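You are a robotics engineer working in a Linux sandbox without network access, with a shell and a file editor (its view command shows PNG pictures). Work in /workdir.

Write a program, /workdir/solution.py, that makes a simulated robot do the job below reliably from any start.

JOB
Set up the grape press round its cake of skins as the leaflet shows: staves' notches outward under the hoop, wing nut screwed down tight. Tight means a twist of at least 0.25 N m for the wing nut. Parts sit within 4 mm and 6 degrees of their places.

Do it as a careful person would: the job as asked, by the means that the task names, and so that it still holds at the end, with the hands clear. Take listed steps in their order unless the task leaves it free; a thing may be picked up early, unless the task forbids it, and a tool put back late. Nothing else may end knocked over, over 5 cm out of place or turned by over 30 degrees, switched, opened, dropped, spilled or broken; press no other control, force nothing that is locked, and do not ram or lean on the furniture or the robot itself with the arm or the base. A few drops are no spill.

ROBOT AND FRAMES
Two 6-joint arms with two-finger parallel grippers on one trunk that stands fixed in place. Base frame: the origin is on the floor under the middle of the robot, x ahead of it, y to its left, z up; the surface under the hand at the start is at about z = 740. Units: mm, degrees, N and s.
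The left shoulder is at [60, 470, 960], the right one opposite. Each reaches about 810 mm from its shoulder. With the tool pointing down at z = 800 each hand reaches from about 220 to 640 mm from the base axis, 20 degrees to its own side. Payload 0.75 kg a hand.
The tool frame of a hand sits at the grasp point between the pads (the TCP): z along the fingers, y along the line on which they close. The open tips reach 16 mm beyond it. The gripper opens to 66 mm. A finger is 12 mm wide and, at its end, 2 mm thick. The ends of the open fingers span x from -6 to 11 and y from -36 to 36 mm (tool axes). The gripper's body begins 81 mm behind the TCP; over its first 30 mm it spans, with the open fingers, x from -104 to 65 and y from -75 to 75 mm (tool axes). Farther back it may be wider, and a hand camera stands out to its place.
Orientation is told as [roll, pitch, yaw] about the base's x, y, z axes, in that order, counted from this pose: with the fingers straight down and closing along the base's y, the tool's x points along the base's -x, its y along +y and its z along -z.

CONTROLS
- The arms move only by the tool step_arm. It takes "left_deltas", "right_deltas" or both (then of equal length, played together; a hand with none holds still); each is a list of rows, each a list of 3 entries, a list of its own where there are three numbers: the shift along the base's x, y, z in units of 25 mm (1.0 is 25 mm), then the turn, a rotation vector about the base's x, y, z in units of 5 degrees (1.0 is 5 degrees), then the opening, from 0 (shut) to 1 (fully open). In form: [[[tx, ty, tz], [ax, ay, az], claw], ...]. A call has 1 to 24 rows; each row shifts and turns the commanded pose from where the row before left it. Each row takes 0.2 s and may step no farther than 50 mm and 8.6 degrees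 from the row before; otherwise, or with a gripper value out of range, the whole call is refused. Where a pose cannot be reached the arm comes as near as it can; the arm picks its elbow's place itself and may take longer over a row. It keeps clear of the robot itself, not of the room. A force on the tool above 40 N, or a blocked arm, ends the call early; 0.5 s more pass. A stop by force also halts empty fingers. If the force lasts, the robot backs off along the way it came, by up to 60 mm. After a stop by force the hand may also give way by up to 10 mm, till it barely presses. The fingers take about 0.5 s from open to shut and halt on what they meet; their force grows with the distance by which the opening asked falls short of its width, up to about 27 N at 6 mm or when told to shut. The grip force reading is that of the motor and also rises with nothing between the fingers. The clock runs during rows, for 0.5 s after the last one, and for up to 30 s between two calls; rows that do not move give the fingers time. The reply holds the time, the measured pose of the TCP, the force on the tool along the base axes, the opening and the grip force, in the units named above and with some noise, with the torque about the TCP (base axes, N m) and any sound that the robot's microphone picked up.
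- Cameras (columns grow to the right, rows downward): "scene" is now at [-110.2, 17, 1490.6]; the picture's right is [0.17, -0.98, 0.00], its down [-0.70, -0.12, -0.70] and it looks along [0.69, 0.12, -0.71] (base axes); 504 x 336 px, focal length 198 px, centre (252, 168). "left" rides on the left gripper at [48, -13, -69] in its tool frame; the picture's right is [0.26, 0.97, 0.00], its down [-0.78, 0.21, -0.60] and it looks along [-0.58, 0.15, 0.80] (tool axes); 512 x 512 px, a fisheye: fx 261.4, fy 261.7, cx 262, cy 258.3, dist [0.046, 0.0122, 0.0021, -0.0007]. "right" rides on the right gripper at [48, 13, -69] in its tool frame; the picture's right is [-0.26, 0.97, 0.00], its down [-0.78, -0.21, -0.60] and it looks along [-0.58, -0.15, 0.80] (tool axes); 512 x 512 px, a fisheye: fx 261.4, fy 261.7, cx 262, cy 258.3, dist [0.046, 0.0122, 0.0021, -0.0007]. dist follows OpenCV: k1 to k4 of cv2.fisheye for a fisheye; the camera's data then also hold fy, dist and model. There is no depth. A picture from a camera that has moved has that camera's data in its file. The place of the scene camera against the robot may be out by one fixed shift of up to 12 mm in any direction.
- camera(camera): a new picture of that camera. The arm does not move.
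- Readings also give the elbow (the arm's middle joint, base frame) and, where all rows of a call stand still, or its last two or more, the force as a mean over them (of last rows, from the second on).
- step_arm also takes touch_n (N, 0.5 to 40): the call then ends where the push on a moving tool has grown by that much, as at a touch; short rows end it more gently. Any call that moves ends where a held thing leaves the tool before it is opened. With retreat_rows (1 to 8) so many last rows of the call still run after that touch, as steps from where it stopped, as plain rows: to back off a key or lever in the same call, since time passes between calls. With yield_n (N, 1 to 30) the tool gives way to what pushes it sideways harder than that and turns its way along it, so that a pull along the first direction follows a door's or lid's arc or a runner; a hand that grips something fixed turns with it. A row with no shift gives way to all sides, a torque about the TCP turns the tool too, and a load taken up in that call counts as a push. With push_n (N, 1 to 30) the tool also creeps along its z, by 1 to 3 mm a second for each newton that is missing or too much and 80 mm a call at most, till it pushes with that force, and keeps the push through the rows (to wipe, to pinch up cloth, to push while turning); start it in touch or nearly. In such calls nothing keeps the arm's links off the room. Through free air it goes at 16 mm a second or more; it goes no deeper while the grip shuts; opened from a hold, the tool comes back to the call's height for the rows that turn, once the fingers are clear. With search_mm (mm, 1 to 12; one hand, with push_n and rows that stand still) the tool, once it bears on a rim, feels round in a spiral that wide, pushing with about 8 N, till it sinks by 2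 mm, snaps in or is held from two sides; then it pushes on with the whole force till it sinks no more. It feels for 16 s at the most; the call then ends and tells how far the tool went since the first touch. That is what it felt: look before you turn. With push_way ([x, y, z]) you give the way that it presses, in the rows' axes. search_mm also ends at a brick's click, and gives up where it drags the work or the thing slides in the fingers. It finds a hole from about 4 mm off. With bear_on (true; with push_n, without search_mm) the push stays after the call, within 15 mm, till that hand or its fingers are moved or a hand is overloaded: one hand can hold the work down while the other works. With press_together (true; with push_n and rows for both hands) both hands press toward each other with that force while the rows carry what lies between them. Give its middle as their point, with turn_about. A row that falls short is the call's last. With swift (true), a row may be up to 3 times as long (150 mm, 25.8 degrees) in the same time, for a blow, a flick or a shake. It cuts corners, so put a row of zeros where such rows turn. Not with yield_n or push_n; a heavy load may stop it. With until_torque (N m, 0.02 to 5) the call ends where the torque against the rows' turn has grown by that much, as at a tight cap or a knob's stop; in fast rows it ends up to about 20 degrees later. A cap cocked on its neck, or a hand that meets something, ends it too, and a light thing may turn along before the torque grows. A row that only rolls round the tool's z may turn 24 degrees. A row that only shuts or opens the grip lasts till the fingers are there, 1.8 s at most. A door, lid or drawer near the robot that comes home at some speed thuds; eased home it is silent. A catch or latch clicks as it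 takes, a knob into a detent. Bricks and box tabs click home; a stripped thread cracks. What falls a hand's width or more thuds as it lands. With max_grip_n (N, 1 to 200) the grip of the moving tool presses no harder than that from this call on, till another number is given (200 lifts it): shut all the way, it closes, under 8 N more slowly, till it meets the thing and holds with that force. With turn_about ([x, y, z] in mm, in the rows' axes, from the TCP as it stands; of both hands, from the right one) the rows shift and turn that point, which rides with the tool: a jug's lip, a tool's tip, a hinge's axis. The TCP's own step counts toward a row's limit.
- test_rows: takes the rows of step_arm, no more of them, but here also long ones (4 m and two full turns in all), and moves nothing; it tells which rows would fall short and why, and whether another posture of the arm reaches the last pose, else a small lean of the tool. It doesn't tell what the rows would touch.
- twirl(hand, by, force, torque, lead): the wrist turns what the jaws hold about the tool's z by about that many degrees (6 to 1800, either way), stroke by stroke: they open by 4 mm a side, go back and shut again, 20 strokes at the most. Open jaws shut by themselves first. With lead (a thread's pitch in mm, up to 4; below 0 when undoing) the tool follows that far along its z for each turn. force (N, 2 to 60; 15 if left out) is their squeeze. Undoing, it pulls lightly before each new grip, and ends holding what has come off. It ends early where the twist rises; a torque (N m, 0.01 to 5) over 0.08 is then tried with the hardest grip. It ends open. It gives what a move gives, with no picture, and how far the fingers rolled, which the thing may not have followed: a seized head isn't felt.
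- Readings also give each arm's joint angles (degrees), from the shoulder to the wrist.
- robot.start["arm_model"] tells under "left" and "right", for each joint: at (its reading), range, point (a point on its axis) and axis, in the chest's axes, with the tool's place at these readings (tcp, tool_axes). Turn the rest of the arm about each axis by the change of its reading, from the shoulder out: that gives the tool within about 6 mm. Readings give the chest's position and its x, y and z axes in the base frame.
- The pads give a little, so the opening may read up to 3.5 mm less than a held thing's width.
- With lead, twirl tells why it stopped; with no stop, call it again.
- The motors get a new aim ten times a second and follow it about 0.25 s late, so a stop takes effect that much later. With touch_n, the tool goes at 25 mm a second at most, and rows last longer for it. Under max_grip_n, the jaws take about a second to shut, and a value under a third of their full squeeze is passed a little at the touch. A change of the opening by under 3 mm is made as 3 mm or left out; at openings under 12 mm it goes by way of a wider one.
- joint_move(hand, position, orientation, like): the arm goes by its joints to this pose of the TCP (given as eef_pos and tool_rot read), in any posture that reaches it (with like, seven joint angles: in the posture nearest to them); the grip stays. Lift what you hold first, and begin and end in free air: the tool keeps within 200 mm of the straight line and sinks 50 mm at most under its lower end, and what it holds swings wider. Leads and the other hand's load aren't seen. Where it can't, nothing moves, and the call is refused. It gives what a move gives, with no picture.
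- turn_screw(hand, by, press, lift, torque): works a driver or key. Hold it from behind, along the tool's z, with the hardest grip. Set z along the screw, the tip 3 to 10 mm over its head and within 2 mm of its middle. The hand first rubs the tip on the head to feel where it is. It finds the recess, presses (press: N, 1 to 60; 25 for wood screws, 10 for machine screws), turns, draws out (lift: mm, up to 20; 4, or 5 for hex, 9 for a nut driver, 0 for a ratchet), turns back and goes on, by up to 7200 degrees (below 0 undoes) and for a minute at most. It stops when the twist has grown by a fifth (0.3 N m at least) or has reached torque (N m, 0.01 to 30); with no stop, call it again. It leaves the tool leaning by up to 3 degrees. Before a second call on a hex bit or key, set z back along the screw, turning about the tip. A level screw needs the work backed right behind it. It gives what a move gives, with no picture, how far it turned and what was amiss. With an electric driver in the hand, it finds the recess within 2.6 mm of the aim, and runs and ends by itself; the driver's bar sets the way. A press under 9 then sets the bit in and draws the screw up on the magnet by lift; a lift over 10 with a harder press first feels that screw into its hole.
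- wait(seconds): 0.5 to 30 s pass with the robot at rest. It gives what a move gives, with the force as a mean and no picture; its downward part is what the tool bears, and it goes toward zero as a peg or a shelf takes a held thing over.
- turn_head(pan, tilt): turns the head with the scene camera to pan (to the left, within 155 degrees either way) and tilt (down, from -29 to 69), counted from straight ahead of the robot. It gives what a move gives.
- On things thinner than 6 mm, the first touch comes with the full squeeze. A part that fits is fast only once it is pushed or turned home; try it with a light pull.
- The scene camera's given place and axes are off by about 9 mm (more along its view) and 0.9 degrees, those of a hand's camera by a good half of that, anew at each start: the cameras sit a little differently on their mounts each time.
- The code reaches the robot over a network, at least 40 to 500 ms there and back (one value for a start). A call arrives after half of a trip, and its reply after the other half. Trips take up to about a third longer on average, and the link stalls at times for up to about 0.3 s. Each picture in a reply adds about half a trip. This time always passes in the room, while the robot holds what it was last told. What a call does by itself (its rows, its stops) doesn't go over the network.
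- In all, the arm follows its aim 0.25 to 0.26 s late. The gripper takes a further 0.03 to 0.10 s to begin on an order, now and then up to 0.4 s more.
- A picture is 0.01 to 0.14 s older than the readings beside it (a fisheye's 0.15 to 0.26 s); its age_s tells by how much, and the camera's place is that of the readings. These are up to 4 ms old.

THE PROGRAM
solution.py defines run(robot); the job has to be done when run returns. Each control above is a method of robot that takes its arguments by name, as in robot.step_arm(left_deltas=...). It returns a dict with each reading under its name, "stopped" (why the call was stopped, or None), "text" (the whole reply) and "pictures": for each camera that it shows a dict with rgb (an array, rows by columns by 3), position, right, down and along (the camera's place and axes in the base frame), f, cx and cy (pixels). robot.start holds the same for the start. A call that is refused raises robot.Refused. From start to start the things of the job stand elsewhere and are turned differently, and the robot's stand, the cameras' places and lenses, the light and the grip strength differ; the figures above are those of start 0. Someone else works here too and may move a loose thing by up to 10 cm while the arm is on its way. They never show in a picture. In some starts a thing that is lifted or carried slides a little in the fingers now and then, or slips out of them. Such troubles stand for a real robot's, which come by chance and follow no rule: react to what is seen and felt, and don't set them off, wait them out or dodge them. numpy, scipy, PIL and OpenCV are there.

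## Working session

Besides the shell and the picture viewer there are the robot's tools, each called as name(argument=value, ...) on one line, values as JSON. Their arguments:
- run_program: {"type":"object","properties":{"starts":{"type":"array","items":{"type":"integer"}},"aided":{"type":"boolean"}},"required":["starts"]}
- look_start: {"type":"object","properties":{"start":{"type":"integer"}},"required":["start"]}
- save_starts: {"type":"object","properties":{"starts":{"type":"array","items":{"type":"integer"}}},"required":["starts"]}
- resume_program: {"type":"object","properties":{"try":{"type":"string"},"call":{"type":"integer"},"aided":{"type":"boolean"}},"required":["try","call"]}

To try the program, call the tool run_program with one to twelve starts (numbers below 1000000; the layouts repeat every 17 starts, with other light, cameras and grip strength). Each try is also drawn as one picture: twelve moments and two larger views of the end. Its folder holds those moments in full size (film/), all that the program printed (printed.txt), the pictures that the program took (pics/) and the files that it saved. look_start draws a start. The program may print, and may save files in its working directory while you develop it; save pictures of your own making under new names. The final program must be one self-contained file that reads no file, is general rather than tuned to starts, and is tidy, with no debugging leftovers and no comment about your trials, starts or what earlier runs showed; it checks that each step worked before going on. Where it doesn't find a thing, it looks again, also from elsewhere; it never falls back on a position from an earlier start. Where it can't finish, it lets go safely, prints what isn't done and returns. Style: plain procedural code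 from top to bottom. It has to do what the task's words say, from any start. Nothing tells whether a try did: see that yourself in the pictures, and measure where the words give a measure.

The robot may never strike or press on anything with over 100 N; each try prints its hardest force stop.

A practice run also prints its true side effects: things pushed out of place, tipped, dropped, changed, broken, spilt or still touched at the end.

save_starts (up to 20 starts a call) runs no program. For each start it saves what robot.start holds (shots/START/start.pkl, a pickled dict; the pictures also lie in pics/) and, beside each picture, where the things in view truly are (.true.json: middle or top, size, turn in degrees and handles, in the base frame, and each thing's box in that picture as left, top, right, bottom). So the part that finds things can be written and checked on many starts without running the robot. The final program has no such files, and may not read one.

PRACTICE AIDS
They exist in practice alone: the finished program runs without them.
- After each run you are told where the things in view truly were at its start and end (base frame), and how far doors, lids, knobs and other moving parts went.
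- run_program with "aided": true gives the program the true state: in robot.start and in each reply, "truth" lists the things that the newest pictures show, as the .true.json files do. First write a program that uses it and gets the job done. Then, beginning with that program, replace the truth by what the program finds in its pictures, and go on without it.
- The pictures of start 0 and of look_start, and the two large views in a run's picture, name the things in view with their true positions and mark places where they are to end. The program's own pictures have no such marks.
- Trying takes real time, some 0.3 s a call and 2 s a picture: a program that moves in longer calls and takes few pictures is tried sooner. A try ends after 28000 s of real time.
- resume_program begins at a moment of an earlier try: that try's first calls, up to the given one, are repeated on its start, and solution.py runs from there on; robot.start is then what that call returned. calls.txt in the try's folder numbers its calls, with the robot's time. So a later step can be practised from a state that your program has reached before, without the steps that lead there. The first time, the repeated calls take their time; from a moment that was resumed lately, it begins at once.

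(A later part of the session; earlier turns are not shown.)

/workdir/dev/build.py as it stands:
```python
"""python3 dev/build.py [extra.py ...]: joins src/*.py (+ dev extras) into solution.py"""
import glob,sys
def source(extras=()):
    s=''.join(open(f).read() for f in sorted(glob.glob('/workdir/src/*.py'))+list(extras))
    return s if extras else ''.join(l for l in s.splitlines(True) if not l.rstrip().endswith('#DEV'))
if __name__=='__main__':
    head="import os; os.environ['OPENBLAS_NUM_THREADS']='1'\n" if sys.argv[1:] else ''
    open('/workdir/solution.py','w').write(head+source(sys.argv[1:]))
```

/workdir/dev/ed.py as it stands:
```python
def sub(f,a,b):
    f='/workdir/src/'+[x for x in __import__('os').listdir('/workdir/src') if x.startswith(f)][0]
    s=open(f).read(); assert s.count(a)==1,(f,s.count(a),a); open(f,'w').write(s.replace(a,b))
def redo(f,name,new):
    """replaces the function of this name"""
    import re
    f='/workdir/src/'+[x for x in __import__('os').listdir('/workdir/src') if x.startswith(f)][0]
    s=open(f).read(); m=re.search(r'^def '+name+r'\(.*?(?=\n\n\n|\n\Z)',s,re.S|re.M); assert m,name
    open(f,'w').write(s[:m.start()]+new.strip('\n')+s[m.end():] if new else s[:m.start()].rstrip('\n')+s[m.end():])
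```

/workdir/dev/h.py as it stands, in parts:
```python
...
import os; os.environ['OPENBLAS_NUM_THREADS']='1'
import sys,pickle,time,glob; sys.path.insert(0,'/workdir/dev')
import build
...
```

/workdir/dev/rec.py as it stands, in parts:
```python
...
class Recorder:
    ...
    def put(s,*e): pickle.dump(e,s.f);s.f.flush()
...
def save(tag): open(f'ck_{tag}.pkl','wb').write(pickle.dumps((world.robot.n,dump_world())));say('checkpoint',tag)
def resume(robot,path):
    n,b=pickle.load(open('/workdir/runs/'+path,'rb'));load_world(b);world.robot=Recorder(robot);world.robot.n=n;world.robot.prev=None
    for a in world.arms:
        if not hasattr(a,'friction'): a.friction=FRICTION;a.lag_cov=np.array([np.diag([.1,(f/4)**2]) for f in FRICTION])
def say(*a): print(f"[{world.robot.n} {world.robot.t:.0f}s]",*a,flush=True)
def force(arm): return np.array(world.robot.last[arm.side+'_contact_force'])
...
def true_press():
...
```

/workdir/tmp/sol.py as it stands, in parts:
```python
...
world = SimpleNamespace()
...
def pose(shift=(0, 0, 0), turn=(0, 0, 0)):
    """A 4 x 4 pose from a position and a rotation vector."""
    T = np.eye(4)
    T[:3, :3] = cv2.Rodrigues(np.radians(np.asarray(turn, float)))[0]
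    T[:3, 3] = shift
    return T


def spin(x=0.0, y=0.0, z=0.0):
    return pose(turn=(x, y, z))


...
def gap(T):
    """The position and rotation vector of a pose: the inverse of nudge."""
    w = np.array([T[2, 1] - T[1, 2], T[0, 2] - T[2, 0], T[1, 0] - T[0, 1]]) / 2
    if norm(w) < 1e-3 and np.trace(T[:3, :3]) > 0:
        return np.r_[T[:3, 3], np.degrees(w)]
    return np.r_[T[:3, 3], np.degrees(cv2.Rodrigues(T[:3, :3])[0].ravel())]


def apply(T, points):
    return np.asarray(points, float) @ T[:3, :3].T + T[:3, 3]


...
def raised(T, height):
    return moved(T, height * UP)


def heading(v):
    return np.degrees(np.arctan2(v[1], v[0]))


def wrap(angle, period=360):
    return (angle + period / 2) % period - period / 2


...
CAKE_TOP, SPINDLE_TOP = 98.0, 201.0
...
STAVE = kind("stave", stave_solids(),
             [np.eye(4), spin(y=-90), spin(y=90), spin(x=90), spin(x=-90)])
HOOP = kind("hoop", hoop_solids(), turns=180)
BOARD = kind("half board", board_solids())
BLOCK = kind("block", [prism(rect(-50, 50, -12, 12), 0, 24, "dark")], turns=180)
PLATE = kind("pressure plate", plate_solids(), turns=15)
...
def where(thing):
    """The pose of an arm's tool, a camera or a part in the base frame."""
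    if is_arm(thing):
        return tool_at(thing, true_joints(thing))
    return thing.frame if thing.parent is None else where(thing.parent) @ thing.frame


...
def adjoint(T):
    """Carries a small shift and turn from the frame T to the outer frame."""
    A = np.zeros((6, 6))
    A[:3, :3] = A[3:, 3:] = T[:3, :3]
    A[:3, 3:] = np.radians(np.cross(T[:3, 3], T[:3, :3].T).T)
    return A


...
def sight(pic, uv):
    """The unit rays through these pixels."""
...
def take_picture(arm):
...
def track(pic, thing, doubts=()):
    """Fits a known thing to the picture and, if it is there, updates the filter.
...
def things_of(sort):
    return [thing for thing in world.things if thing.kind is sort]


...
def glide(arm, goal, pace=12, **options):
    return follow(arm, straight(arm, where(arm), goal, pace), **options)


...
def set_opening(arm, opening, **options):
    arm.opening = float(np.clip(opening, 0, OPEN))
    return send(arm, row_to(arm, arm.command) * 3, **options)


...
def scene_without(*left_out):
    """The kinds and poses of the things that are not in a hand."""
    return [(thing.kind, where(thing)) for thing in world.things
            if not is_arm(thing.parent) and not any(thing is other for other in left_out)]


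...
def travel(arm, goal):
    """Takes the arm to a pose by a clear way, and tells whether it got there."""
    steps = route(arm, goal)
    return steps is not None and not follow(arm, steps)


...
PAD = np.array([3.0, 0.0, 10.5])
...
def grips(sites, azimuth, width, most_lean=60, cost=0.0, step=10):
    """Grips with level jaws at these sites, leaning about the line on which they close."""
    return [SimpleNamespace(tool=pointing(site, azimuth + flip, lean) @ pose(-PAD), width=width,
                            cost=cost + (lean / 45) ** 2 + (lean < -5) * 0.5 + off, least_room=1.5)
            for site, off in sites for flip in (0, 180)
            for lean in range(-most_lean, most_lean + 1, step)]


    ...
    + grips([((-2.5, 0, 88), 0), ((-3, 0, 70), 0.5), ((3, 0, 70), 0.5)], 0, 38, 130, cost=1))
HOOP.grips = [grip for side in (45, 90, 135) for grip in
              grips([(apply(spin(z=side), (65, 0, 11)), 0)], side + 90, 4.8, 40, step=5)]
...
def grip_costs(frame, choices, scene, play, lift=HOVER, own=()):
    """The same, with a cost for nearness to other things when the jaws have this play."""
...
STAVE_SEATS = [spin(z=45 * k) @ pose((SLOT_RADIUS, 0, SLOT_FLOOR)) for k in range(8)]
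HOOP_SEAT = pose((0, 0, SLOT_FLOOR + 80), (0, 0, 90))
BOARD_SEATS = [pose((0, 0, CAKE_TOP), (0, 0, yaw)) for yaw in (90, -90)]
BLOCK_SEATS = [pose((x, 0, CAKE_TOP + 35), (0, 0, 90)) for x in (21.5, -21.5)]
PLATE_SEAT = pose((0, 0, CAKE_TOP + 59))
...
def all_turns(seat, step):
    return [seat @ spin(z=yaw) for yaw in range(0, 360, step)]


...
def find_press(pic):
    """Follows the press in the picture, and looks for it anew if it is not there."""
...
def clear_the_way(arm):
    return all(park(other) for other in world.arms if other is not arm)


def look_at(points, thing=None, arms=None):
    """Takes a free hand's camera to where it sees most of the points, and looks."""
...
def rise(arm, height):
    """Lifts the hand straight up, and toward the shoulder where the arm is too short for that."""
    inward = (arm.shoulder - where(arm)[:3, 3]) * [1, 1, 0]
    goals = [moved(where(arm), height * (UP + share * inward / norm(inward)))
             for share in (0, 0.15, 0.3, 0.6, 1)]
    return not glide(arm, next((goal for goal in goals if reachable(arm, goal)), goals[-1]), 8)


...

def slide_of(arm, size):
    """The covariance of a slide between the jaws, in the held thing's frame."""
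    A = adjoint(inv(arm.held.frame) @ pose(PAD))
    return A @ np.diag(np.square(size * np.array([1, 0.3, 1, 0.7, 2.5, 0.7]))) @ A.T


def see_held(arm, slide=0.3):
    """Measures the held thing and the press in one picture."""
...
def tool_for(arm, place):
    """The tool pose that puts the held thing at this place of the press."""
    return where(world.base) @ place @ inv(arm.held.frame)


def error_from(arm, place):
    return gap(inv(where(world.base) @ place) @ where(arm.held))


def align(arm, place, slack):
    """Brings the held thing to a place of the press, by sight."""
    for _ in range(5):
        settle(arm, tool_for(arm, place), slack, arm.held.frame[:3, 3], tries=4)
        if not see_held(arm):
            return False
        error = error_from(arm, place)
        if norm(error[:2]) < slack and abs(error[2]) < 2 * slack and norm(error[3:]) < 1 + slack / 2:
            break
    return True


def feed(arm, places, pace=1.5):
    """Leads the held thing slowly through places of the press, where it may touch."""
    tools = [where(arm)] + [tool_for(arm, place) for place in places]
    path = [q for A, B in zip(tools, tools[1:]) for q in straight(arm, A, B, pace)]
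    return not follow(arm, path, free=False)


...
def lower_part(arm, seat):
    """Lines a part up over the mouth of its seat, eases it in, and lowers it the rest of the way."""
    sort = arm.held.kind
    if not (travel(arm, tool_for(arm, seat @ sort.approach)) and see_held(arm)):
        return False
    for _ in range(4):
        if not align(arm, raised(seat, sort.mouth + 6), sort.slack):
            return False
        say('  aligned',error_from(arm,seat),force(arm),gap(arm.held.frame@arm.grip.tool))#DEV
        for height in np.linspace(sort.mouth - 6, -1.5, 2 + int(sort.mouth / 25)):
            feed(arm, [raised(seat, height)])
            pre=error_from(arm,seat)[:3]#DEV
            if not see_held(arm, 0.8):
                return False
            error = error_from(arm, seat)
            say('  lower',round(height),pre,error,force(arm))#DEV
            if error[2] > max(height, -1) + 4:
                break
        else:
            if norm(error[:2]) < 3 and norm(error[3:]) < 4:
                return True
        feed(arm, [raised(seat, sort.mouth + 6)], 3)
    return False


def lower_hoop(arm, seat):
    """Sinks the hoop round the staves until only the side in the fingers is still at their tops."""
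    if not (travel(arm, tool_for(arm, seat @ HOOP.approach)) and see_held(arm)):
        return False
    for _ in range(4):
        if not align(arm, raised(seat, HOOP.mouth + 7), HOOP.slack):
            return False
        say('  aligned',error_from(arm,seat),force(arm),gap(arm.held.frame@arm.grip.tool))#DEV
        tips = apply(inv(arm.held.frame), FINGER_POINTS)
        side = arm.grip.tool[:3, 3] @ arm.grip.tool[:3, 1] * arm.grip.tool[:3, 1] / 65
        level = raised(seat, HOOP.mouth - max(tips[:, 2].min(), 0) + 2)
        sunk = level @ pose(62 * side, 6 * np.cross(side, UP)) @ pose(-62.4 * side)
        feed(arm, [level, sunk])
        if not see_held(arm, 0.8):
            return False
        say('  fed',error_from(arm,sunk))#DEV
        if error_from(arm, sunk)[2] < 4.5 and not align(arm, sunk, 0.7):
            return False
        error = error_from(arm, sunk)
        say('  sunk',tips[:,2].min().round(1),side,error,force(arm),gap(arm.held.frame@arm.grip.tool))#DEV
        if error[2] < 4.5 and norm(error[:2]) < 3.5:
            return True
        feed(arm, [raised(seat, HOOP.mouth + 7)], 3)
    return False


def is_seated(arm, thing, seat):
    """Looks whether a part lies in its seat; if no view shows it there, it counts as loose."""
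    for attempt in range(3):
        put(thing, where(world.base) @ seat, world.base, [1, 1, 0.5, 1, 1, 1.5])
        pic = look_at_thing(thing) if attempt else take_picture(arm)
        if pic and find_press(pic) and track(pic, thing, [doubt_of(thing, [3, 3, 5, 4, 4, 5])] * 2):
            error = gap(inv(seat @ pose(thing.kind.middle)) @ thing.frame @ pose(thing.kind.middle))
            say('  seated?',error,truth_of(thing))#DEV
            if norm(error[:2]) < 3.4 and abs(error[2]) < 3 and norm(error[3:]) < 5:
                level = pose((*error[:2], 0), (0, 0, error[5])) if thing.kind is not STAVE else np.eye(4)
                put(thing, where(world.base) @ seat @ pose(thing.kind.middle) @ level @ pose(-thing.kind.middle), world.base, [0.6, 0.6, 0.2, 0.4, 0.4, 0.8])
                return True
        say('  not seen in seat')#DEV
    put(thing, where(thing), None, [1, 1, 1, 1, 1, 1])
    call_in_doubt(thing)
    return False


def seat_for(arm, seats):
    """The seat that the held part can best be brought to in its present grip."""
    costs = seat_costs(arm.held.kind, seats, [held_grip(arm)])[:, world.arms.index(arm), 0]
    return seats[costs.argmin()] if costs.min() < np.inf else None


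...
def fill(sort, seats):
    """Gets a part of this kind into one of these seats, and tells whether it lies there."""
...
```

View /workdir/tmp/a.png

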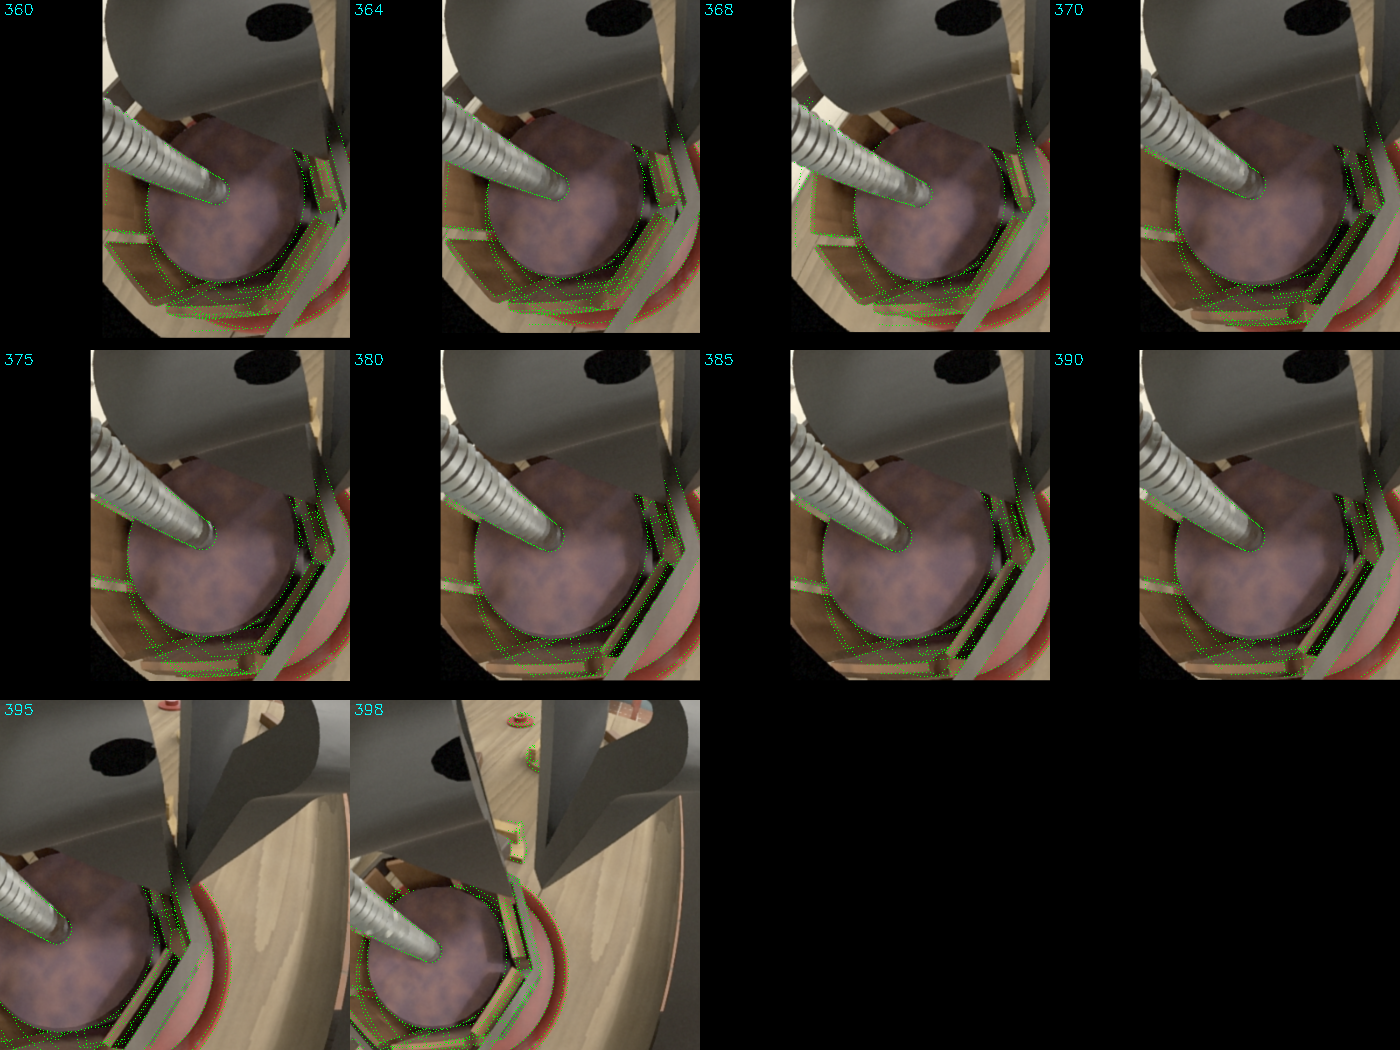

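```bash
cd /workdir; python3 - <<'E'
import sys;sys.path.insert(0,'/workdir/dev')
from ed import *
redo('i','slide_of','''
def slide_of(arm, size):
    """The covariance of a slide between the jaws, in the held thing's frame."""
    A = adjoint(inv(arm.held.frame) @ pose(PAD))
    return A @ np.diag(np.square([size, 0.15, size, 0.25, 2.5 * size, 0.25])) @ A.T''')
sub('j','''        if error_from(arm, sunk)[2] < 4.5 and not align(arm, sunk, 0.7):
''','''        if error_from(arm, sunk)[2] < 4.5 and not align(arm, sunk, 1.0):
''')
redo('i','align','''
def align(arm, place, slack):
    """Brings the held thing to a place of the press, by sight."""
    for _ in range(4):
        settle(arm, tool_for(arm, place), slack, arm.held.frame[:3, 3], (1, 1, 0.5))
        if not see_held(arm):
            return False
        error = error_from(arm, place)
        if norm(error[:2]) < slack and abs(error[2]) < 2 * slack and norm(error[3:]) < 1 + slack / 2:
            break
    return True''')
redo('e','settle','''
def settle(arm, goal, slack=1.0, point=(0, 0, 0), weights=(1, 1, 1)):
    """Goes to a pose near by, and corrects until the point of the tool is within the slack."""
    for _ in range(5):
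        here = where(arm)
        off = norm((apply(goal, point) - apply(here, point)) * weights)
        if off < slack and norm(gap(inv(here) @ goal)[3:]) < max(0.7, slack / 2):
            return True
        if glide(arm, goal):
            return False
    return False''')
sub('g','BOARD_SEATS = [pose((0, 0, CAKE_TOP), (0, 0, yaw)) for yaw in (90, -90)]','BOARD_SEATS = [spin(z=yaw) @ pose((0.8, 0, CAKE_TOP)) for yaw in (90, -90)]')
sub('j','''        if not align(arm, raised(seat, sort.mouth + 6), sort.slack):
            return False
        say('  aligned',error_from(arm,seat),force(arm),gap(arm.held.frame@arm.grip.tool))#DEV
        for height in np.linspace(sort.mouth - 6, -1.5, 2 + int(sort.mouth / 25)):
            feed(arm, [raised(seat, height)])
''','''        if not align(arm, raised(entry, sort.mouth + 6), sort.slack):
            return False
        say('  aligned',error_from(arm,seat),force(arm),gap(arm.held.frame@arm.grip.tool))#DEV
        for step, height in enumerate(np.linspace(sort.mouth - 7, -1, 2 + int(sort.mouth / 25))):
            feed(arm, [raised(seat if step else entry, height)])
''')
sub('j','''    sort = arm.held.kind
    if not (travel(arm, tool_for(arm, seat @ sort.approach))''','''    sort = arm.held.kind
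    entry = seat @ pose((-1.6 if sort is BOARD else 0, 0, 0))
    if not (travel(arm, tool_for(arm, seat @ sort.approach))''')
sub('j','''            if error[2] > max(height, -1) + 4:''','''            if error[2] > height + 4:''')
sub('j','''        feed(arm, [raised(seat, sort.mouth + 6)], 3)''','''        feed(arm, [raised(entry, sort.mouth + 6)], 3)''')
sub('j','''                put(thing, where(world.base) @ seat @ pose(thing''','''                thing.seat = seat
                put(thing, where(world.base) @ seat @ pose(thing''')
sub('j','''def seat_for(''','''def lean_of(stave):
    """How far the top of a seated stave leans inward."""
    return -apply(inv(stave.seat) @ stave.frame, (0, 0, 102))[0]


def measure_leans(arms):
    """Looks at the tops of the seated staves with these arms."""
    staves = things_of(STAVE)
    for stave in staves:
        world.cov[stave.at, stave.at] += np.diag(np.square([0.2, 0.2, 0, 0.5, 1.2, 0.3]))
    tops = np.array([apply(where(stave), (-4, 0, 102)) for stave in staves])
    for arm in arms:
        pic = look_at(tops, None, [arm])
        for stave in staves * bool(pic):
            track(pic, stave, [np.diag(np.square([0.2, 0.2, 0, 0.5, 1.5, 0.3]))])
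        say('  leans',np.array([lean_of(t) for t in sorted(staves,key=lambda t:heading(t.seat[:3,3]))]),true_leans())#DEV


def push_out(stave):
    """Presses the top of a leaning stave outward with the pad of one finger."""
    lean, seat = lean_of(stave), where(world.base) @ stave.seat
    start = seat @ pose((-lean - 3, 0, 0))
    costs = grip_costs(start, STAVE_PUSHES, scene_without(stave), 0) + [
        push.cost for push in STAVE_PUSHES]
    if costs.min() == np.inf:
        return None
    side, index = np.unravel_index(costs.argmin(), costs.shape)
    arm, push = world.arms[side], STAVE_PUSHES[index]

    def goal(out, height):
        return where(world.base) @ stave.seat @ pose((out, 0, height)) @ push.tool

    set_opening(arm, min(push.width, arm.opening))
    if not (clear_the_way(arm) and travel(arm, goal(-lean - 3, 30))):
        return None
    set_opening(arm, push.width)
    for height in (12, 0):
        find_press(take_picture(arm))
        settle(arm, goal(-lean - 3, height), 1.2, PAD)
    glide(arm, goal(0.6, 0), 1, free=False)
    say('  pushed',gap(inv(goal(0,0))@where(arm)),force(arm))#DEV
    glide(arm, goal(-3, 0), 3)
    rise(arm, 30)
    return arm


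def straighten_staves():
    """The hoop holds staves as it found them: pushes out those that would stop the boards."""
    measure_leans(world.arms)
    for _ in range(8):
        worst = max(things_of(STAVE), key=lean_of)
        arm = lean_of(worst) > 1.6 and push_out(worst)
        if not arm:
            break
        worst.frame = worst.seat
        measure_leans([arm])


def seat_for(''')
sub('g','''HOOP.grips =''','''STAVE_PUSHES = grips([((16, 0, 102), 0)], 90, 44)
HOOP.grips =''')
E
cat >> dev/rec.py <<'E'
def true_leans():
    T=world.robot.truth or [];b=[t for t in T if t['name']=='press base']
    if not b: return ''
    c=np.array(b[0]['centre'][:2]);R=spin(z=-wrap(b[0]['yaw'],90))[:2,:2]
    S=sorted([(wrap(heading(R@(t['centre'][:2]-c))-10),norm(t['centre'][:2]-c),t['tilt']) for t in T if 'stave' in t['name'] and 'oak' in t['name']])
    return ' '.join(f"{61-r:.1f}/{t}" for a,r,t in S)
E
cat > dev/t5.py <<'E'
def run(robot):
    resume(robot,'027_start19/ck_hoop.pkl')
    for t in things_of(STAVE): t.seat=t.frame=min(STAVE_SEATS,key=lambda s:norm(s-t.frame))
    straighten_staves();say(true_press())
    for tag,sort,seats in [(f'bo{i}',BOARD,[s]) for i,s in enumerate(BOARD_SEATS)]+[(f'bl{i}',BLOCK,all_turns(s,180)) for i,s in enumerate(BLOCK_SEATS)]+[('plate',PLATE,all_turns(PLATE_SEAT,20))]:
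        if not fill(sort,seats): say('FAILED');return
        save(tag)
    say(true_press())
E
python3 dev/build.py dev/rec.py dev/t5.py
```

```text
(no output)
```

resume_program(try="027_start19", call=398, aided=true)

```text
start 19: the program ran to its end; ended at 1005 s after 197 calls; force stops 0; side effects: press block is still touched; picture: runs/028_start19/film.png
truly, at the start (base frame, mm): press base middle [367.0, -8.0, 840.0], turned -94.0 degrees; oak stave middle [545.0, 164.0, 791.0], turned -133.0 degrees; oak stave middle [364.0, 379.0, 791.0], turned 102.0 degrees; oak stave middle [529.0, 265.0, 791.0], turned -96.0 degrees; oak stave middle [452.0, 421.0, 791.0], turned 55.0 degrees; oak stave middle [223.0, -50.0, 791.0], turned 30.0 degrees; oak stave middle [425.0, 127.0, 791.0], turned 91.0 degrees; oak stave middle [456.0, 266.0, 791.0], turned -121.0 degrees; oak stave middle [445.0, 198.0, 791.0], turned 122.0 degrees; iron hoop middle [272.0, -273.0, 749.0], turned -86.0 degrees; half board middle [431.0, -173.0, 760.0], turned -83.0 degrees; dark block middle [536.0, -280.0, 752.0], turned -68.0 degrees; half board middle [451.0, -391.0, 760.0], turned 1.0 degrees; dark block middle [305.0, -527.0, 752.0], turned -48.0 degrees; pressure plate middle [559.0, -530.0, 750.0], turned 104.0 degrees; wing nut middle [538.0, -134.0, 757.0], turned -96.0 degrees
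truly, at the end (base frame, mm): press base middle [376.0, -11.0, 840.0], turned -95.0 degrees; oak stave middle [329.0, -51.0, 817.0], turned -140.0 degrees; oak stave middle [371.0, -72.0, 817.0], turned -95.0 degrees; oak stave middle [337.0, 35.0, 817.0], turned 130.0 degrees; oak stave middle [381.0, 49.0, 817.0], turned 85.0 degrees; oak stave middle [437.0, -16.0, 817.0], turned -5.0 degrees; oak stave middle [422.0, 28.0, 817.0], turned 40.0 degrees; oak stave middle [315.0, -6.0, 817.0], turned 175.0 degrees; oak stave middle [416.0, -57.0, 817.0], turned -50.0 degrees; iron hoop middle [376.0, -13.0, 855.0], turned 85.0 degrees; half board middle [372.0, -39.0, 860.0], turned -95.0 degrees; dark block middle [396.0, -16.0, 888.0], turned 84.0 degrees; half board middle [377.0, 16.0, 860.0], turned 85.0 degrees; dark block middle [354.0, -9.0, 899.0], turned -93.0 degrees; pressure plate middle [559.0, -530.0, 750.0], turned 104.0 degrees; wing nut middle [538.0, -134.0, 757.0], turned -96.0 degrees
1 61/0 hoop(1,-1,115,-1,0)
[444 794s] half board right 14 lean 30.0 turn 0 cost 5.6  [ 450.9 -392.2  759.2]
[460 820s]   pick True 13.0 [-0.9 -0.1  0.1  0.6  0.   0. ] [-0.4  0.5 -3.5]
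[467 832s]   aligned [-1.4  0.7 34.9  0.4 -0.1  0.3] [ 0.8  0.6 -3.5] [-0.5 -0.1  0.   0.4 -0.4 -0.1]
[469 835s]   lower 23 [-1.3  0.2 25.2] [-1.2  0.4 25.9 -0.1 -0.2  0.1] [0.7 2.3 1.3]
[471 838s]   lower 11 [-0.   0.9 12.8] [-0.   0.  12.1 -0.2 -0.   0.2] [ 0.5 -1.4  0.9]
[473 841s]   lower -1 [-0.5  0.1  2.3] [-0.5 -0.3  2.1 -0.4 -0.   0.1] [-0.1 -0.6  1.5]
[476 845s]   seated? [-0.7  0.1  0.7 -0.8 -0.   0.3] ('true-base', array([  1.,  27., 120.]), 85.0, 0, 'est', array([  2.1,  26.7, 117.7]))
[476 845s] checkpoint bo0
[476 845s] half board right 14 lean 20.0 turn 15 cost 9.9  [ 429.9 -172.9  759.2]
[489 863s]   pick True 13.0 [-0.5 -0.3 -1.2 -0.3 -0.1 -0.5] [-0.1  0.1 -4.1]
[497 873s]   aligned [-2.2  0.4 36.8 -0.1  0.3 -0.4] [-0.2 -0.9 -3.1] [-0.5 -0.2 -1.3 -0.  -0.1 -0.4]
[499 876s]   lower 23 [-1.1 -0.1 22.7] [-1.  -0.3 23.4  0.1  0.   0. ] [0.4 0.9 1.3]
[501 879s]   lower 11 [ 0.5  0.5 11.2] [ 0.2  0.7 10.8  0.3  0.1  0.3] [ 1.  -0.4  1.8]
[503 882s]   lower -1 [ 0.7 -0.3  2.2] [ 0.5 -0.1  2.2  0.8  0.5  0. ] [-3.1 -5.4  6.8]
[506 886s]   seated? [ 0.7 -0.2  0.2  0.5  0.3 -0.6] ('true-base', array([ -4., -28., 120.]), -95.0, 0, 'est', array([ -2.4, -28.1, 117.2]))
[506 886s] checkpoint bo1
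[506 886s] block right 24 lean 10.0 turn 0 cost 4.7  [ 535.1 -280.4  751.4]
[521 905s]   pick True 22.9 [-0.4 -0.7  0.2  0.3 -0.4 -0.5] [ 0.1  1.2 -3.6]
[535 923s]   aligned [ 0.4  0.7 11.7 -0.4 -0.1 -0.2] [ 4.7  4.6 -1.1] [-0.5 -1.1  0.6 -0.6 -0.6 -0.2]
[537 926s]   lower -1 [-0.2  1.1 -0.3] [-0.4  1.2  0.  -0.4 -0.1 -0.2] [1.1 0.7 1.2]
[539 928s]   lower -1 [-0.3  0.9 -2.5] [-0.4  0.7  0.7 -0.5 -0.1 -0. ] [ 6.7  5.5 -0.9]
[542 932s]   seated? [ 1.3  0.1  0.6  0.3 -0.2 -2.1] ('true-base', array([ 20.,  -5., 148.]), 84.0, 0, 'est', array([ 21.6,  -2.9, 145.5]))
[542 932s] checkpoint bl0
[542 932s] block right 24 lean 10.0 turn 0 cost 4.8  [ 303.6 -528.9  751.5]
[556 951s]   pick True 22.9 [-1.6 -1.3  2.7 -0.7 -0.6 -0.8] [-0.4  0.6 -3.4]
[566 967s]   aligned [ 0.5 -0.6 12.3 -0.5 -0.1 -0.1] [-3.8 -4.7 -2. ] [-1.7 -1.4  2.8 -0.6 -0.7 -0.6]
[568 970s]   lower -1 [ 0.1 -0.2 -0.5] [ 0.2  0.  -0.3 -0.1 -0.2  0.2] [ 1.  -0.4  1.7]
[570 971s]   PRESS NOT SEEN
[577 981s]   PRESS NOT SEEN
[585 990s]   PRESS NOT SEEN
[590 998s]   PRESS NOT SEEN
[595 1005s]   PRESS NOT SEEN
[595 1005s] FAILED
```

```bash
cd /workdir; ls; wc -l src/*.py
```

```text
dev
pics
runs
shots
solution.py
src
start0
tmp
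   73 src/a_poses.py
  164 src/b_shapes.py
  161 src/c_filter.py
  499 src/d_vision.py
  118 src/e_motion.py
  132 src/f_clear.py
  165 src/g_plan.py
  121 src/h_look.py
  141 src/i_handle.py
  238 src/j_fit.py
   11 src/z_run.py
 1823 total
```

```bash
cd /workdir; cat src/a_poses.py src/b_shapes.py
```

```text
"""Sets up the grape press: staves, hoop, boards, blocks, plate and wing nut.

The hand cameras find the parts by fitting their shapes to the pictures. One
Kalman filter keeps the parts' places together with the errors of the arms'
joints and of the cameras' mounts. Units are mm, degrees and N.
"""
import itertools
from types import SimpleNamespace

import cv2
import numpy as np
from numpy.linalg import inv, norm, solve

TABLE = 740.0
TABLE_AREA = (170, 950, -720, 720)
UP = np.array([0.0, 0.0, 1.0])
world = SimpleNamespace()


# ------------------------------------------------------------------ poses

def pose(shift=(0, 0, 0), turn=(0, 0, 0)):
    """A 4 x 4 pose from a position and a rotation vector."""
    T = np.eye(4)
    T[:3, :3] = cv2.Rodrigues(np.radians(np.asarray(turn, float)))[0]
    T[:3, 3] = shift
    return T


def spin(x=0.0, y=0.0, z=0.0):
    return pose(turn=(x, y, z))


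def nudge(twist):
    return pose(twist[:3], twist[3:])


def gap(T):
    """The position and rotation vector of a pose: the inverse of nudge."""
    w = np.array([T[2, 1] - T[1, 2], T[0, 2] - T[2, 0], T[1, 0] - T[0, 1]]) / 2
    if norm(w) < 1e-3 and np.trace(T[:3, :3]) > 0:
        return np.r_[T[:3, 3], np.degrees(w)]
    return np.r_[T[:3, 3], np.degrees(cv2.Rodrigues(T[:3, :3])[0].ravel())]


def apply(T, points):
    return np.asarray(points, float) @ T[:3, :3].T + T[:3, 3]


def moved(T, shift):
    return pose(shift) @ T


def raised(T, height):
    return moved(T, height * UP)


def heading(v):
    return np.degrees(np.arctan2(v[1], v[0]))


def wrap(angle, period=360):
    return (angle + period / 2) % period - period / 2


def between(A, B, share):
    """The pose that lies this share of the straight way from A to B."""
    return A @ nudge(share * gap(inv(A) @ B))


def pointing(place, azimuth, lean=0.0, roll=0.0):
    """A tool pose whose fingers lean from straight down toward the azimuth."""
    return pose(place, (0, 0, azimuth)) @ spin(y=-lean) @ spin(z=roll) @ spin(y=180)


# ------------------------------------------------------------------ shapes

ON_EDGE = spin(x=90)
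SLOT_RADIUS, SLOT_FLOOR, SLOT_TOP = 61.5, 26.0, 41.3
CAKE_TOP, SPINDLE_TOP = 98.0, 201.0


def polygon(apothem, sides):
    a = (np.arange(sides) + 0.5) * 2 * np.pi / sides
    return apothem / np.cos(np.pi / sides) * np.c_[np.cos(a), np.sin(a)]


def circle(radius, sides=32):
    return polygon(radius * (1 + np.cos(np.pi / sides)) / 2, sides)


def rect(x0, x1, y0, y1):
    y0, y1 = sorted((y0, y1))
    return np.array([[x0, y0], [x1, y0], [x1, y1], [x0, y1]], float)


def prism(bottom, z0, z1, stuff="", top=None, holes=(), frame=np.eye(4)):
    """A convex solid between two outlines, with its planes and its edges."""
    top = bottom if top is None else top
    low = apply(frame, np.c_[bottom, np.full(len(bottom), z0)])
    high = apply(frame, np.c_[top, np.full(len(top), z1)])
    low2, high2 = np.roll(low, -1, 0), np.roll(high, -1, 0)
    side = np.cross(low2 - low, high - low)
    side /= norm(side, axis=1)[:, None]
    up = np.tile(frame[:3, 2], (len(low), 1))
    normals = np.vstack([side, up[0], -up[0]])
    edges = [np.stack([low, low2, side, -up], 1), np.stack([high, high2, side, up], 1),
             np.stack([low, high, side, np.roll(side, 1, 0)], 1)]
    corners = np.vstack([low, high])
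    middle = corners.mean(0)
    return SimpleNamespace(
        normals=normals, offsets=(normals * np.vstack([low, high[0], low[0]])).sum(1),
        edges=np.vstack(edges + [hole.edges for hole in holes]), stuff=stuff, holes=holes,
        corners=corners, middle=middle, radius=norm(corners - middle, axis=1).max())


def placed(solid, T):
    """A copy of the solid, standing at the pose T."""
    normals, edges = solid.normals @ T[:3, :3].T, solid.edges @ T[:3, :3].T
    edges[:, :2] += T[:3, 3]
    return SimpleNamespace(
        normals=normals, offsets=solid.offsets + normals @ T[:3, 3], edges=edges,
        stuff=solid.stuff, holes=[placed(hole, T) for hole in solid.holes],
        middle=apply(T, solid.middle), radius=solid.radius)


def outside(solid, points):
    """How far the points lie outside the solid, its holes left aside."""
    return (points @ solid.normals.T - solid.offsets).max(-1)


def skin(solid, spacing):
    """Points spread over the surface of a solid."""
    low, high = np.split(solid.corners, 2)
    layers = np.linspace(0, 1, int(norm(high - low, axis=1).max() / spacing) + 2)
    rings = [low + share * (high - low) for share in layers]
    for cap in (low, high):
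        middle = cap.mean(0)
        count = int(norm(cap - middle, axis=1).max() / spacing) + 1
        rings += [middle + share * (cap - middle) for share in np.arange(count) / count]
    points = np.vstack([np.linspace(a, b, int(norm(b - a) / spacing * 1.5) + 2)
                        for ring in rings for a, b in zip(ring, np.roll(ring, -1, 0))])
    for hole in solid.holes:
        points = points[outside(hole, points) > 0.01]
    return points[np.unique(np.round(points / spacing), axis=0, return_index=True)[1]]


def kind(name, solids, rests=(np.eye(4),), turns=360, spacing=5.0):
    """A kind of thing. Rests are the ways it lies; turns is its period in yaw."""
    cloud = np.vstack([skin(solid, spacing) for solid in solids])
    middle = (cloud.min(0) + cloud.max(0)) / 2
    rests = [raised(R, -min(apply(R, s.corners)[:, 2].min() for s in solids)) for R in rests]
    return SimpleNamespace(
        name=name, solids=solids, stuff=solids[0].stuff, rests=rests, turns=turns, cloud=cloud,
        short=0, marks=cloud[::2], middle=middle, radius=norm(cloud - middle, axis=1).max(), grips=[])


def base_solids():
    basin = prism(circle(91.5, 48), SLOT_FLOOR, 39.5, top=circle(98.7, 48))
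    slots = [prism(rect(55, 68, -19.2, 19.2), SLOT_FLOOR, SLOT_TOP, frame=spin(z=45 * k))
             for k in range(8)]
    return [prism(circle(95.8, 48), 14.6, 39.5, "red", top=circle(102.3, 48), holes=[basin]),
            prism(polygon(72.3, 8), SLOT_FLOOR, SLOT_TOP, "iron", holes=slots),
            prism(circle(50.6), SLOT_TOP, CAKE_TOP, "cake"),
            prism(circle(7.5, 16), CAKE_TOP, 196.5, "steel"),
            prism(circle(7.5, 16), 196.5, SPINDLE_TOP, "steel", top=circle(6, 16))]


def stave_solids():
    neck = [[-6, 79], [1, 79], [1, 94], [-2.7, 102], [-6, 102]]
    return [prism(rect(-6, 6, -19, 19), 0, 79, "oak"), prism(neck, -19, 19, "oak", frame=ON_EDGE)]


def hoop_solids():
    ring = prism(polygon(67.4, 8), 0, 18, "iron", holes=[prism(polygon(62.6, 8), 0, 18)])
    return [ring] + [prism(rect(67.4, 90.5, -6.7, 6.7), 1, 17, "iron", frame=spin(z=a))
                     for a in (0, 180)]


def board_solids():
    arc = np.linspace(-1, 1, 17) * np.arccos(0.9 / 52.5)
    notch = prism(rect(0.9, 9.3, -9.3, 9.3), 0, 13)
    return [prism(52.5 * np.c_[np.cos(arc), np.sin(arc)], 0, 13, "pine", holes=[notch]),
            prism(rect(19, 33, -40, 40), 13, 35, "pine"),
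            prism(rect(19, 33, 35.7, 40), 35, 41, "pine"),
            prism(rect(19, 33, -35.7, -40), 35, 41, "pine")]


def plate_solids():
    bore = [prism(circle(8.2, 16), 0, 20)]
    return [prism(circle(34), 0, 6, "red", holes=bore),
            prism(circle(17, 24), 6, 20, "red", holes=bore)]


def nut_solids():
    boss = prism(circle(16.1, 24), 0, 19.5, "brass", holes=[prism(circle(8, 16), 0, 19.5)])
    wing = [[14, 2], [30, 12], [30, 34], [20, 34], [14, 18.6]]
    return [boss] + [prism(wing, -4.1, 4.1, "brass", frame=spin(z=a) @ ON_EDGE) for a in (0, 180)]


def fingertips(width):
    """The front wedges of both fingers, in the tool frame."""
    w = width / 2
    return [prism(rect(-16.7, 16.4, s * (w + 3.9), s * (w + 19.1)), -25, 16.7, "finger",
                  top=rect(-1.9, 7.9, s * (w - 0.2), s * (w + 1.5))) for s in (1, -1)]


def finger_roots(width):
    w = width / 2
    return [solid for s in (1, -1) for solid in (
        prism(rect(-28, 30, s * (w + 5), s * (w + 25)), -46, -25, "root",
              top=rect(-17.5, 21, s * (w + 3.5), s * (w + 20))),
        prism(rect(-28, 30, s * (w + 5), s * (w + 25)), -80, -46, "root"))]


HAND_BODY = [prism(rect(-27, 30, -75, 75), -102, -78), prism(rect(-104, -25, -24, 24), -135, -81),
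             prism(rect(28, 65, -25, 25), -90, -63), prism(rect(-32, 32, -32, 32), -235, -100)]

BASE = kind("press base", base_solids(), turns=45, spacing=6)
BASE.rests, BASE.marks = [np.eye(4)], BASE.cloud[norm(BASE.cloud[:, :2], axis=1) > 80]
STAVE = kind("stave", stave_solids(),
             [np.eye(4), spin(y=-90), spin(y=90), spin(x=90), spin(x=-90)])
HOOP = kind("hoop", hoop_solids(), turns=180)
BOARD = kind("half board", board_solids())
BLOCK = kind("block", [prism(rect(-50, 50, -12, 12), 0, 24, "dark")], turns=180)
PLATE = kind("pressure plate", plate_solids(), turns=15)
NUT = kind("wing nut", nut_solids(), turns=180, spacing=4)
RACK_SLOTS = [pose((x, y, 5)) for x in (-78, -26, 26, 78) for y in (-37.5, 37.5)]
RACK_HOLES = [prism(rect(-6.5, 6.5, -19.5, 19.5), 0, 13, frame=slot) for slot in RACK_SLOTS]
RACK = kind("rack", [prism(rect(-105, 105, -70, 70), 0, 18, "rack", holes=RACK_HOLES)],
            turns=180, spacing=9)
LEAFLET = kind("leaflet", [prism(rect(0, 2, -211, 211), 0, 305, "paper", frame=spin(y=29))],
               spacing=10)
JUG = kind("jug", [prism(circle(47), 0, 183, "blue")], turns=15, spacing=10)
PLATFORM = kind("platform", [prism(rect(-200, 162, -700, 700), 700, 835)], spacing=200)
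STOCK = [(LEAFLET, 1), (RACK, 1), (JUG, 1), (HOOP, 1), (PLATE, 1), (NUT, 1),
         (BOARD, 2), (STAVE, 8), (BLOCK, 2)]
```

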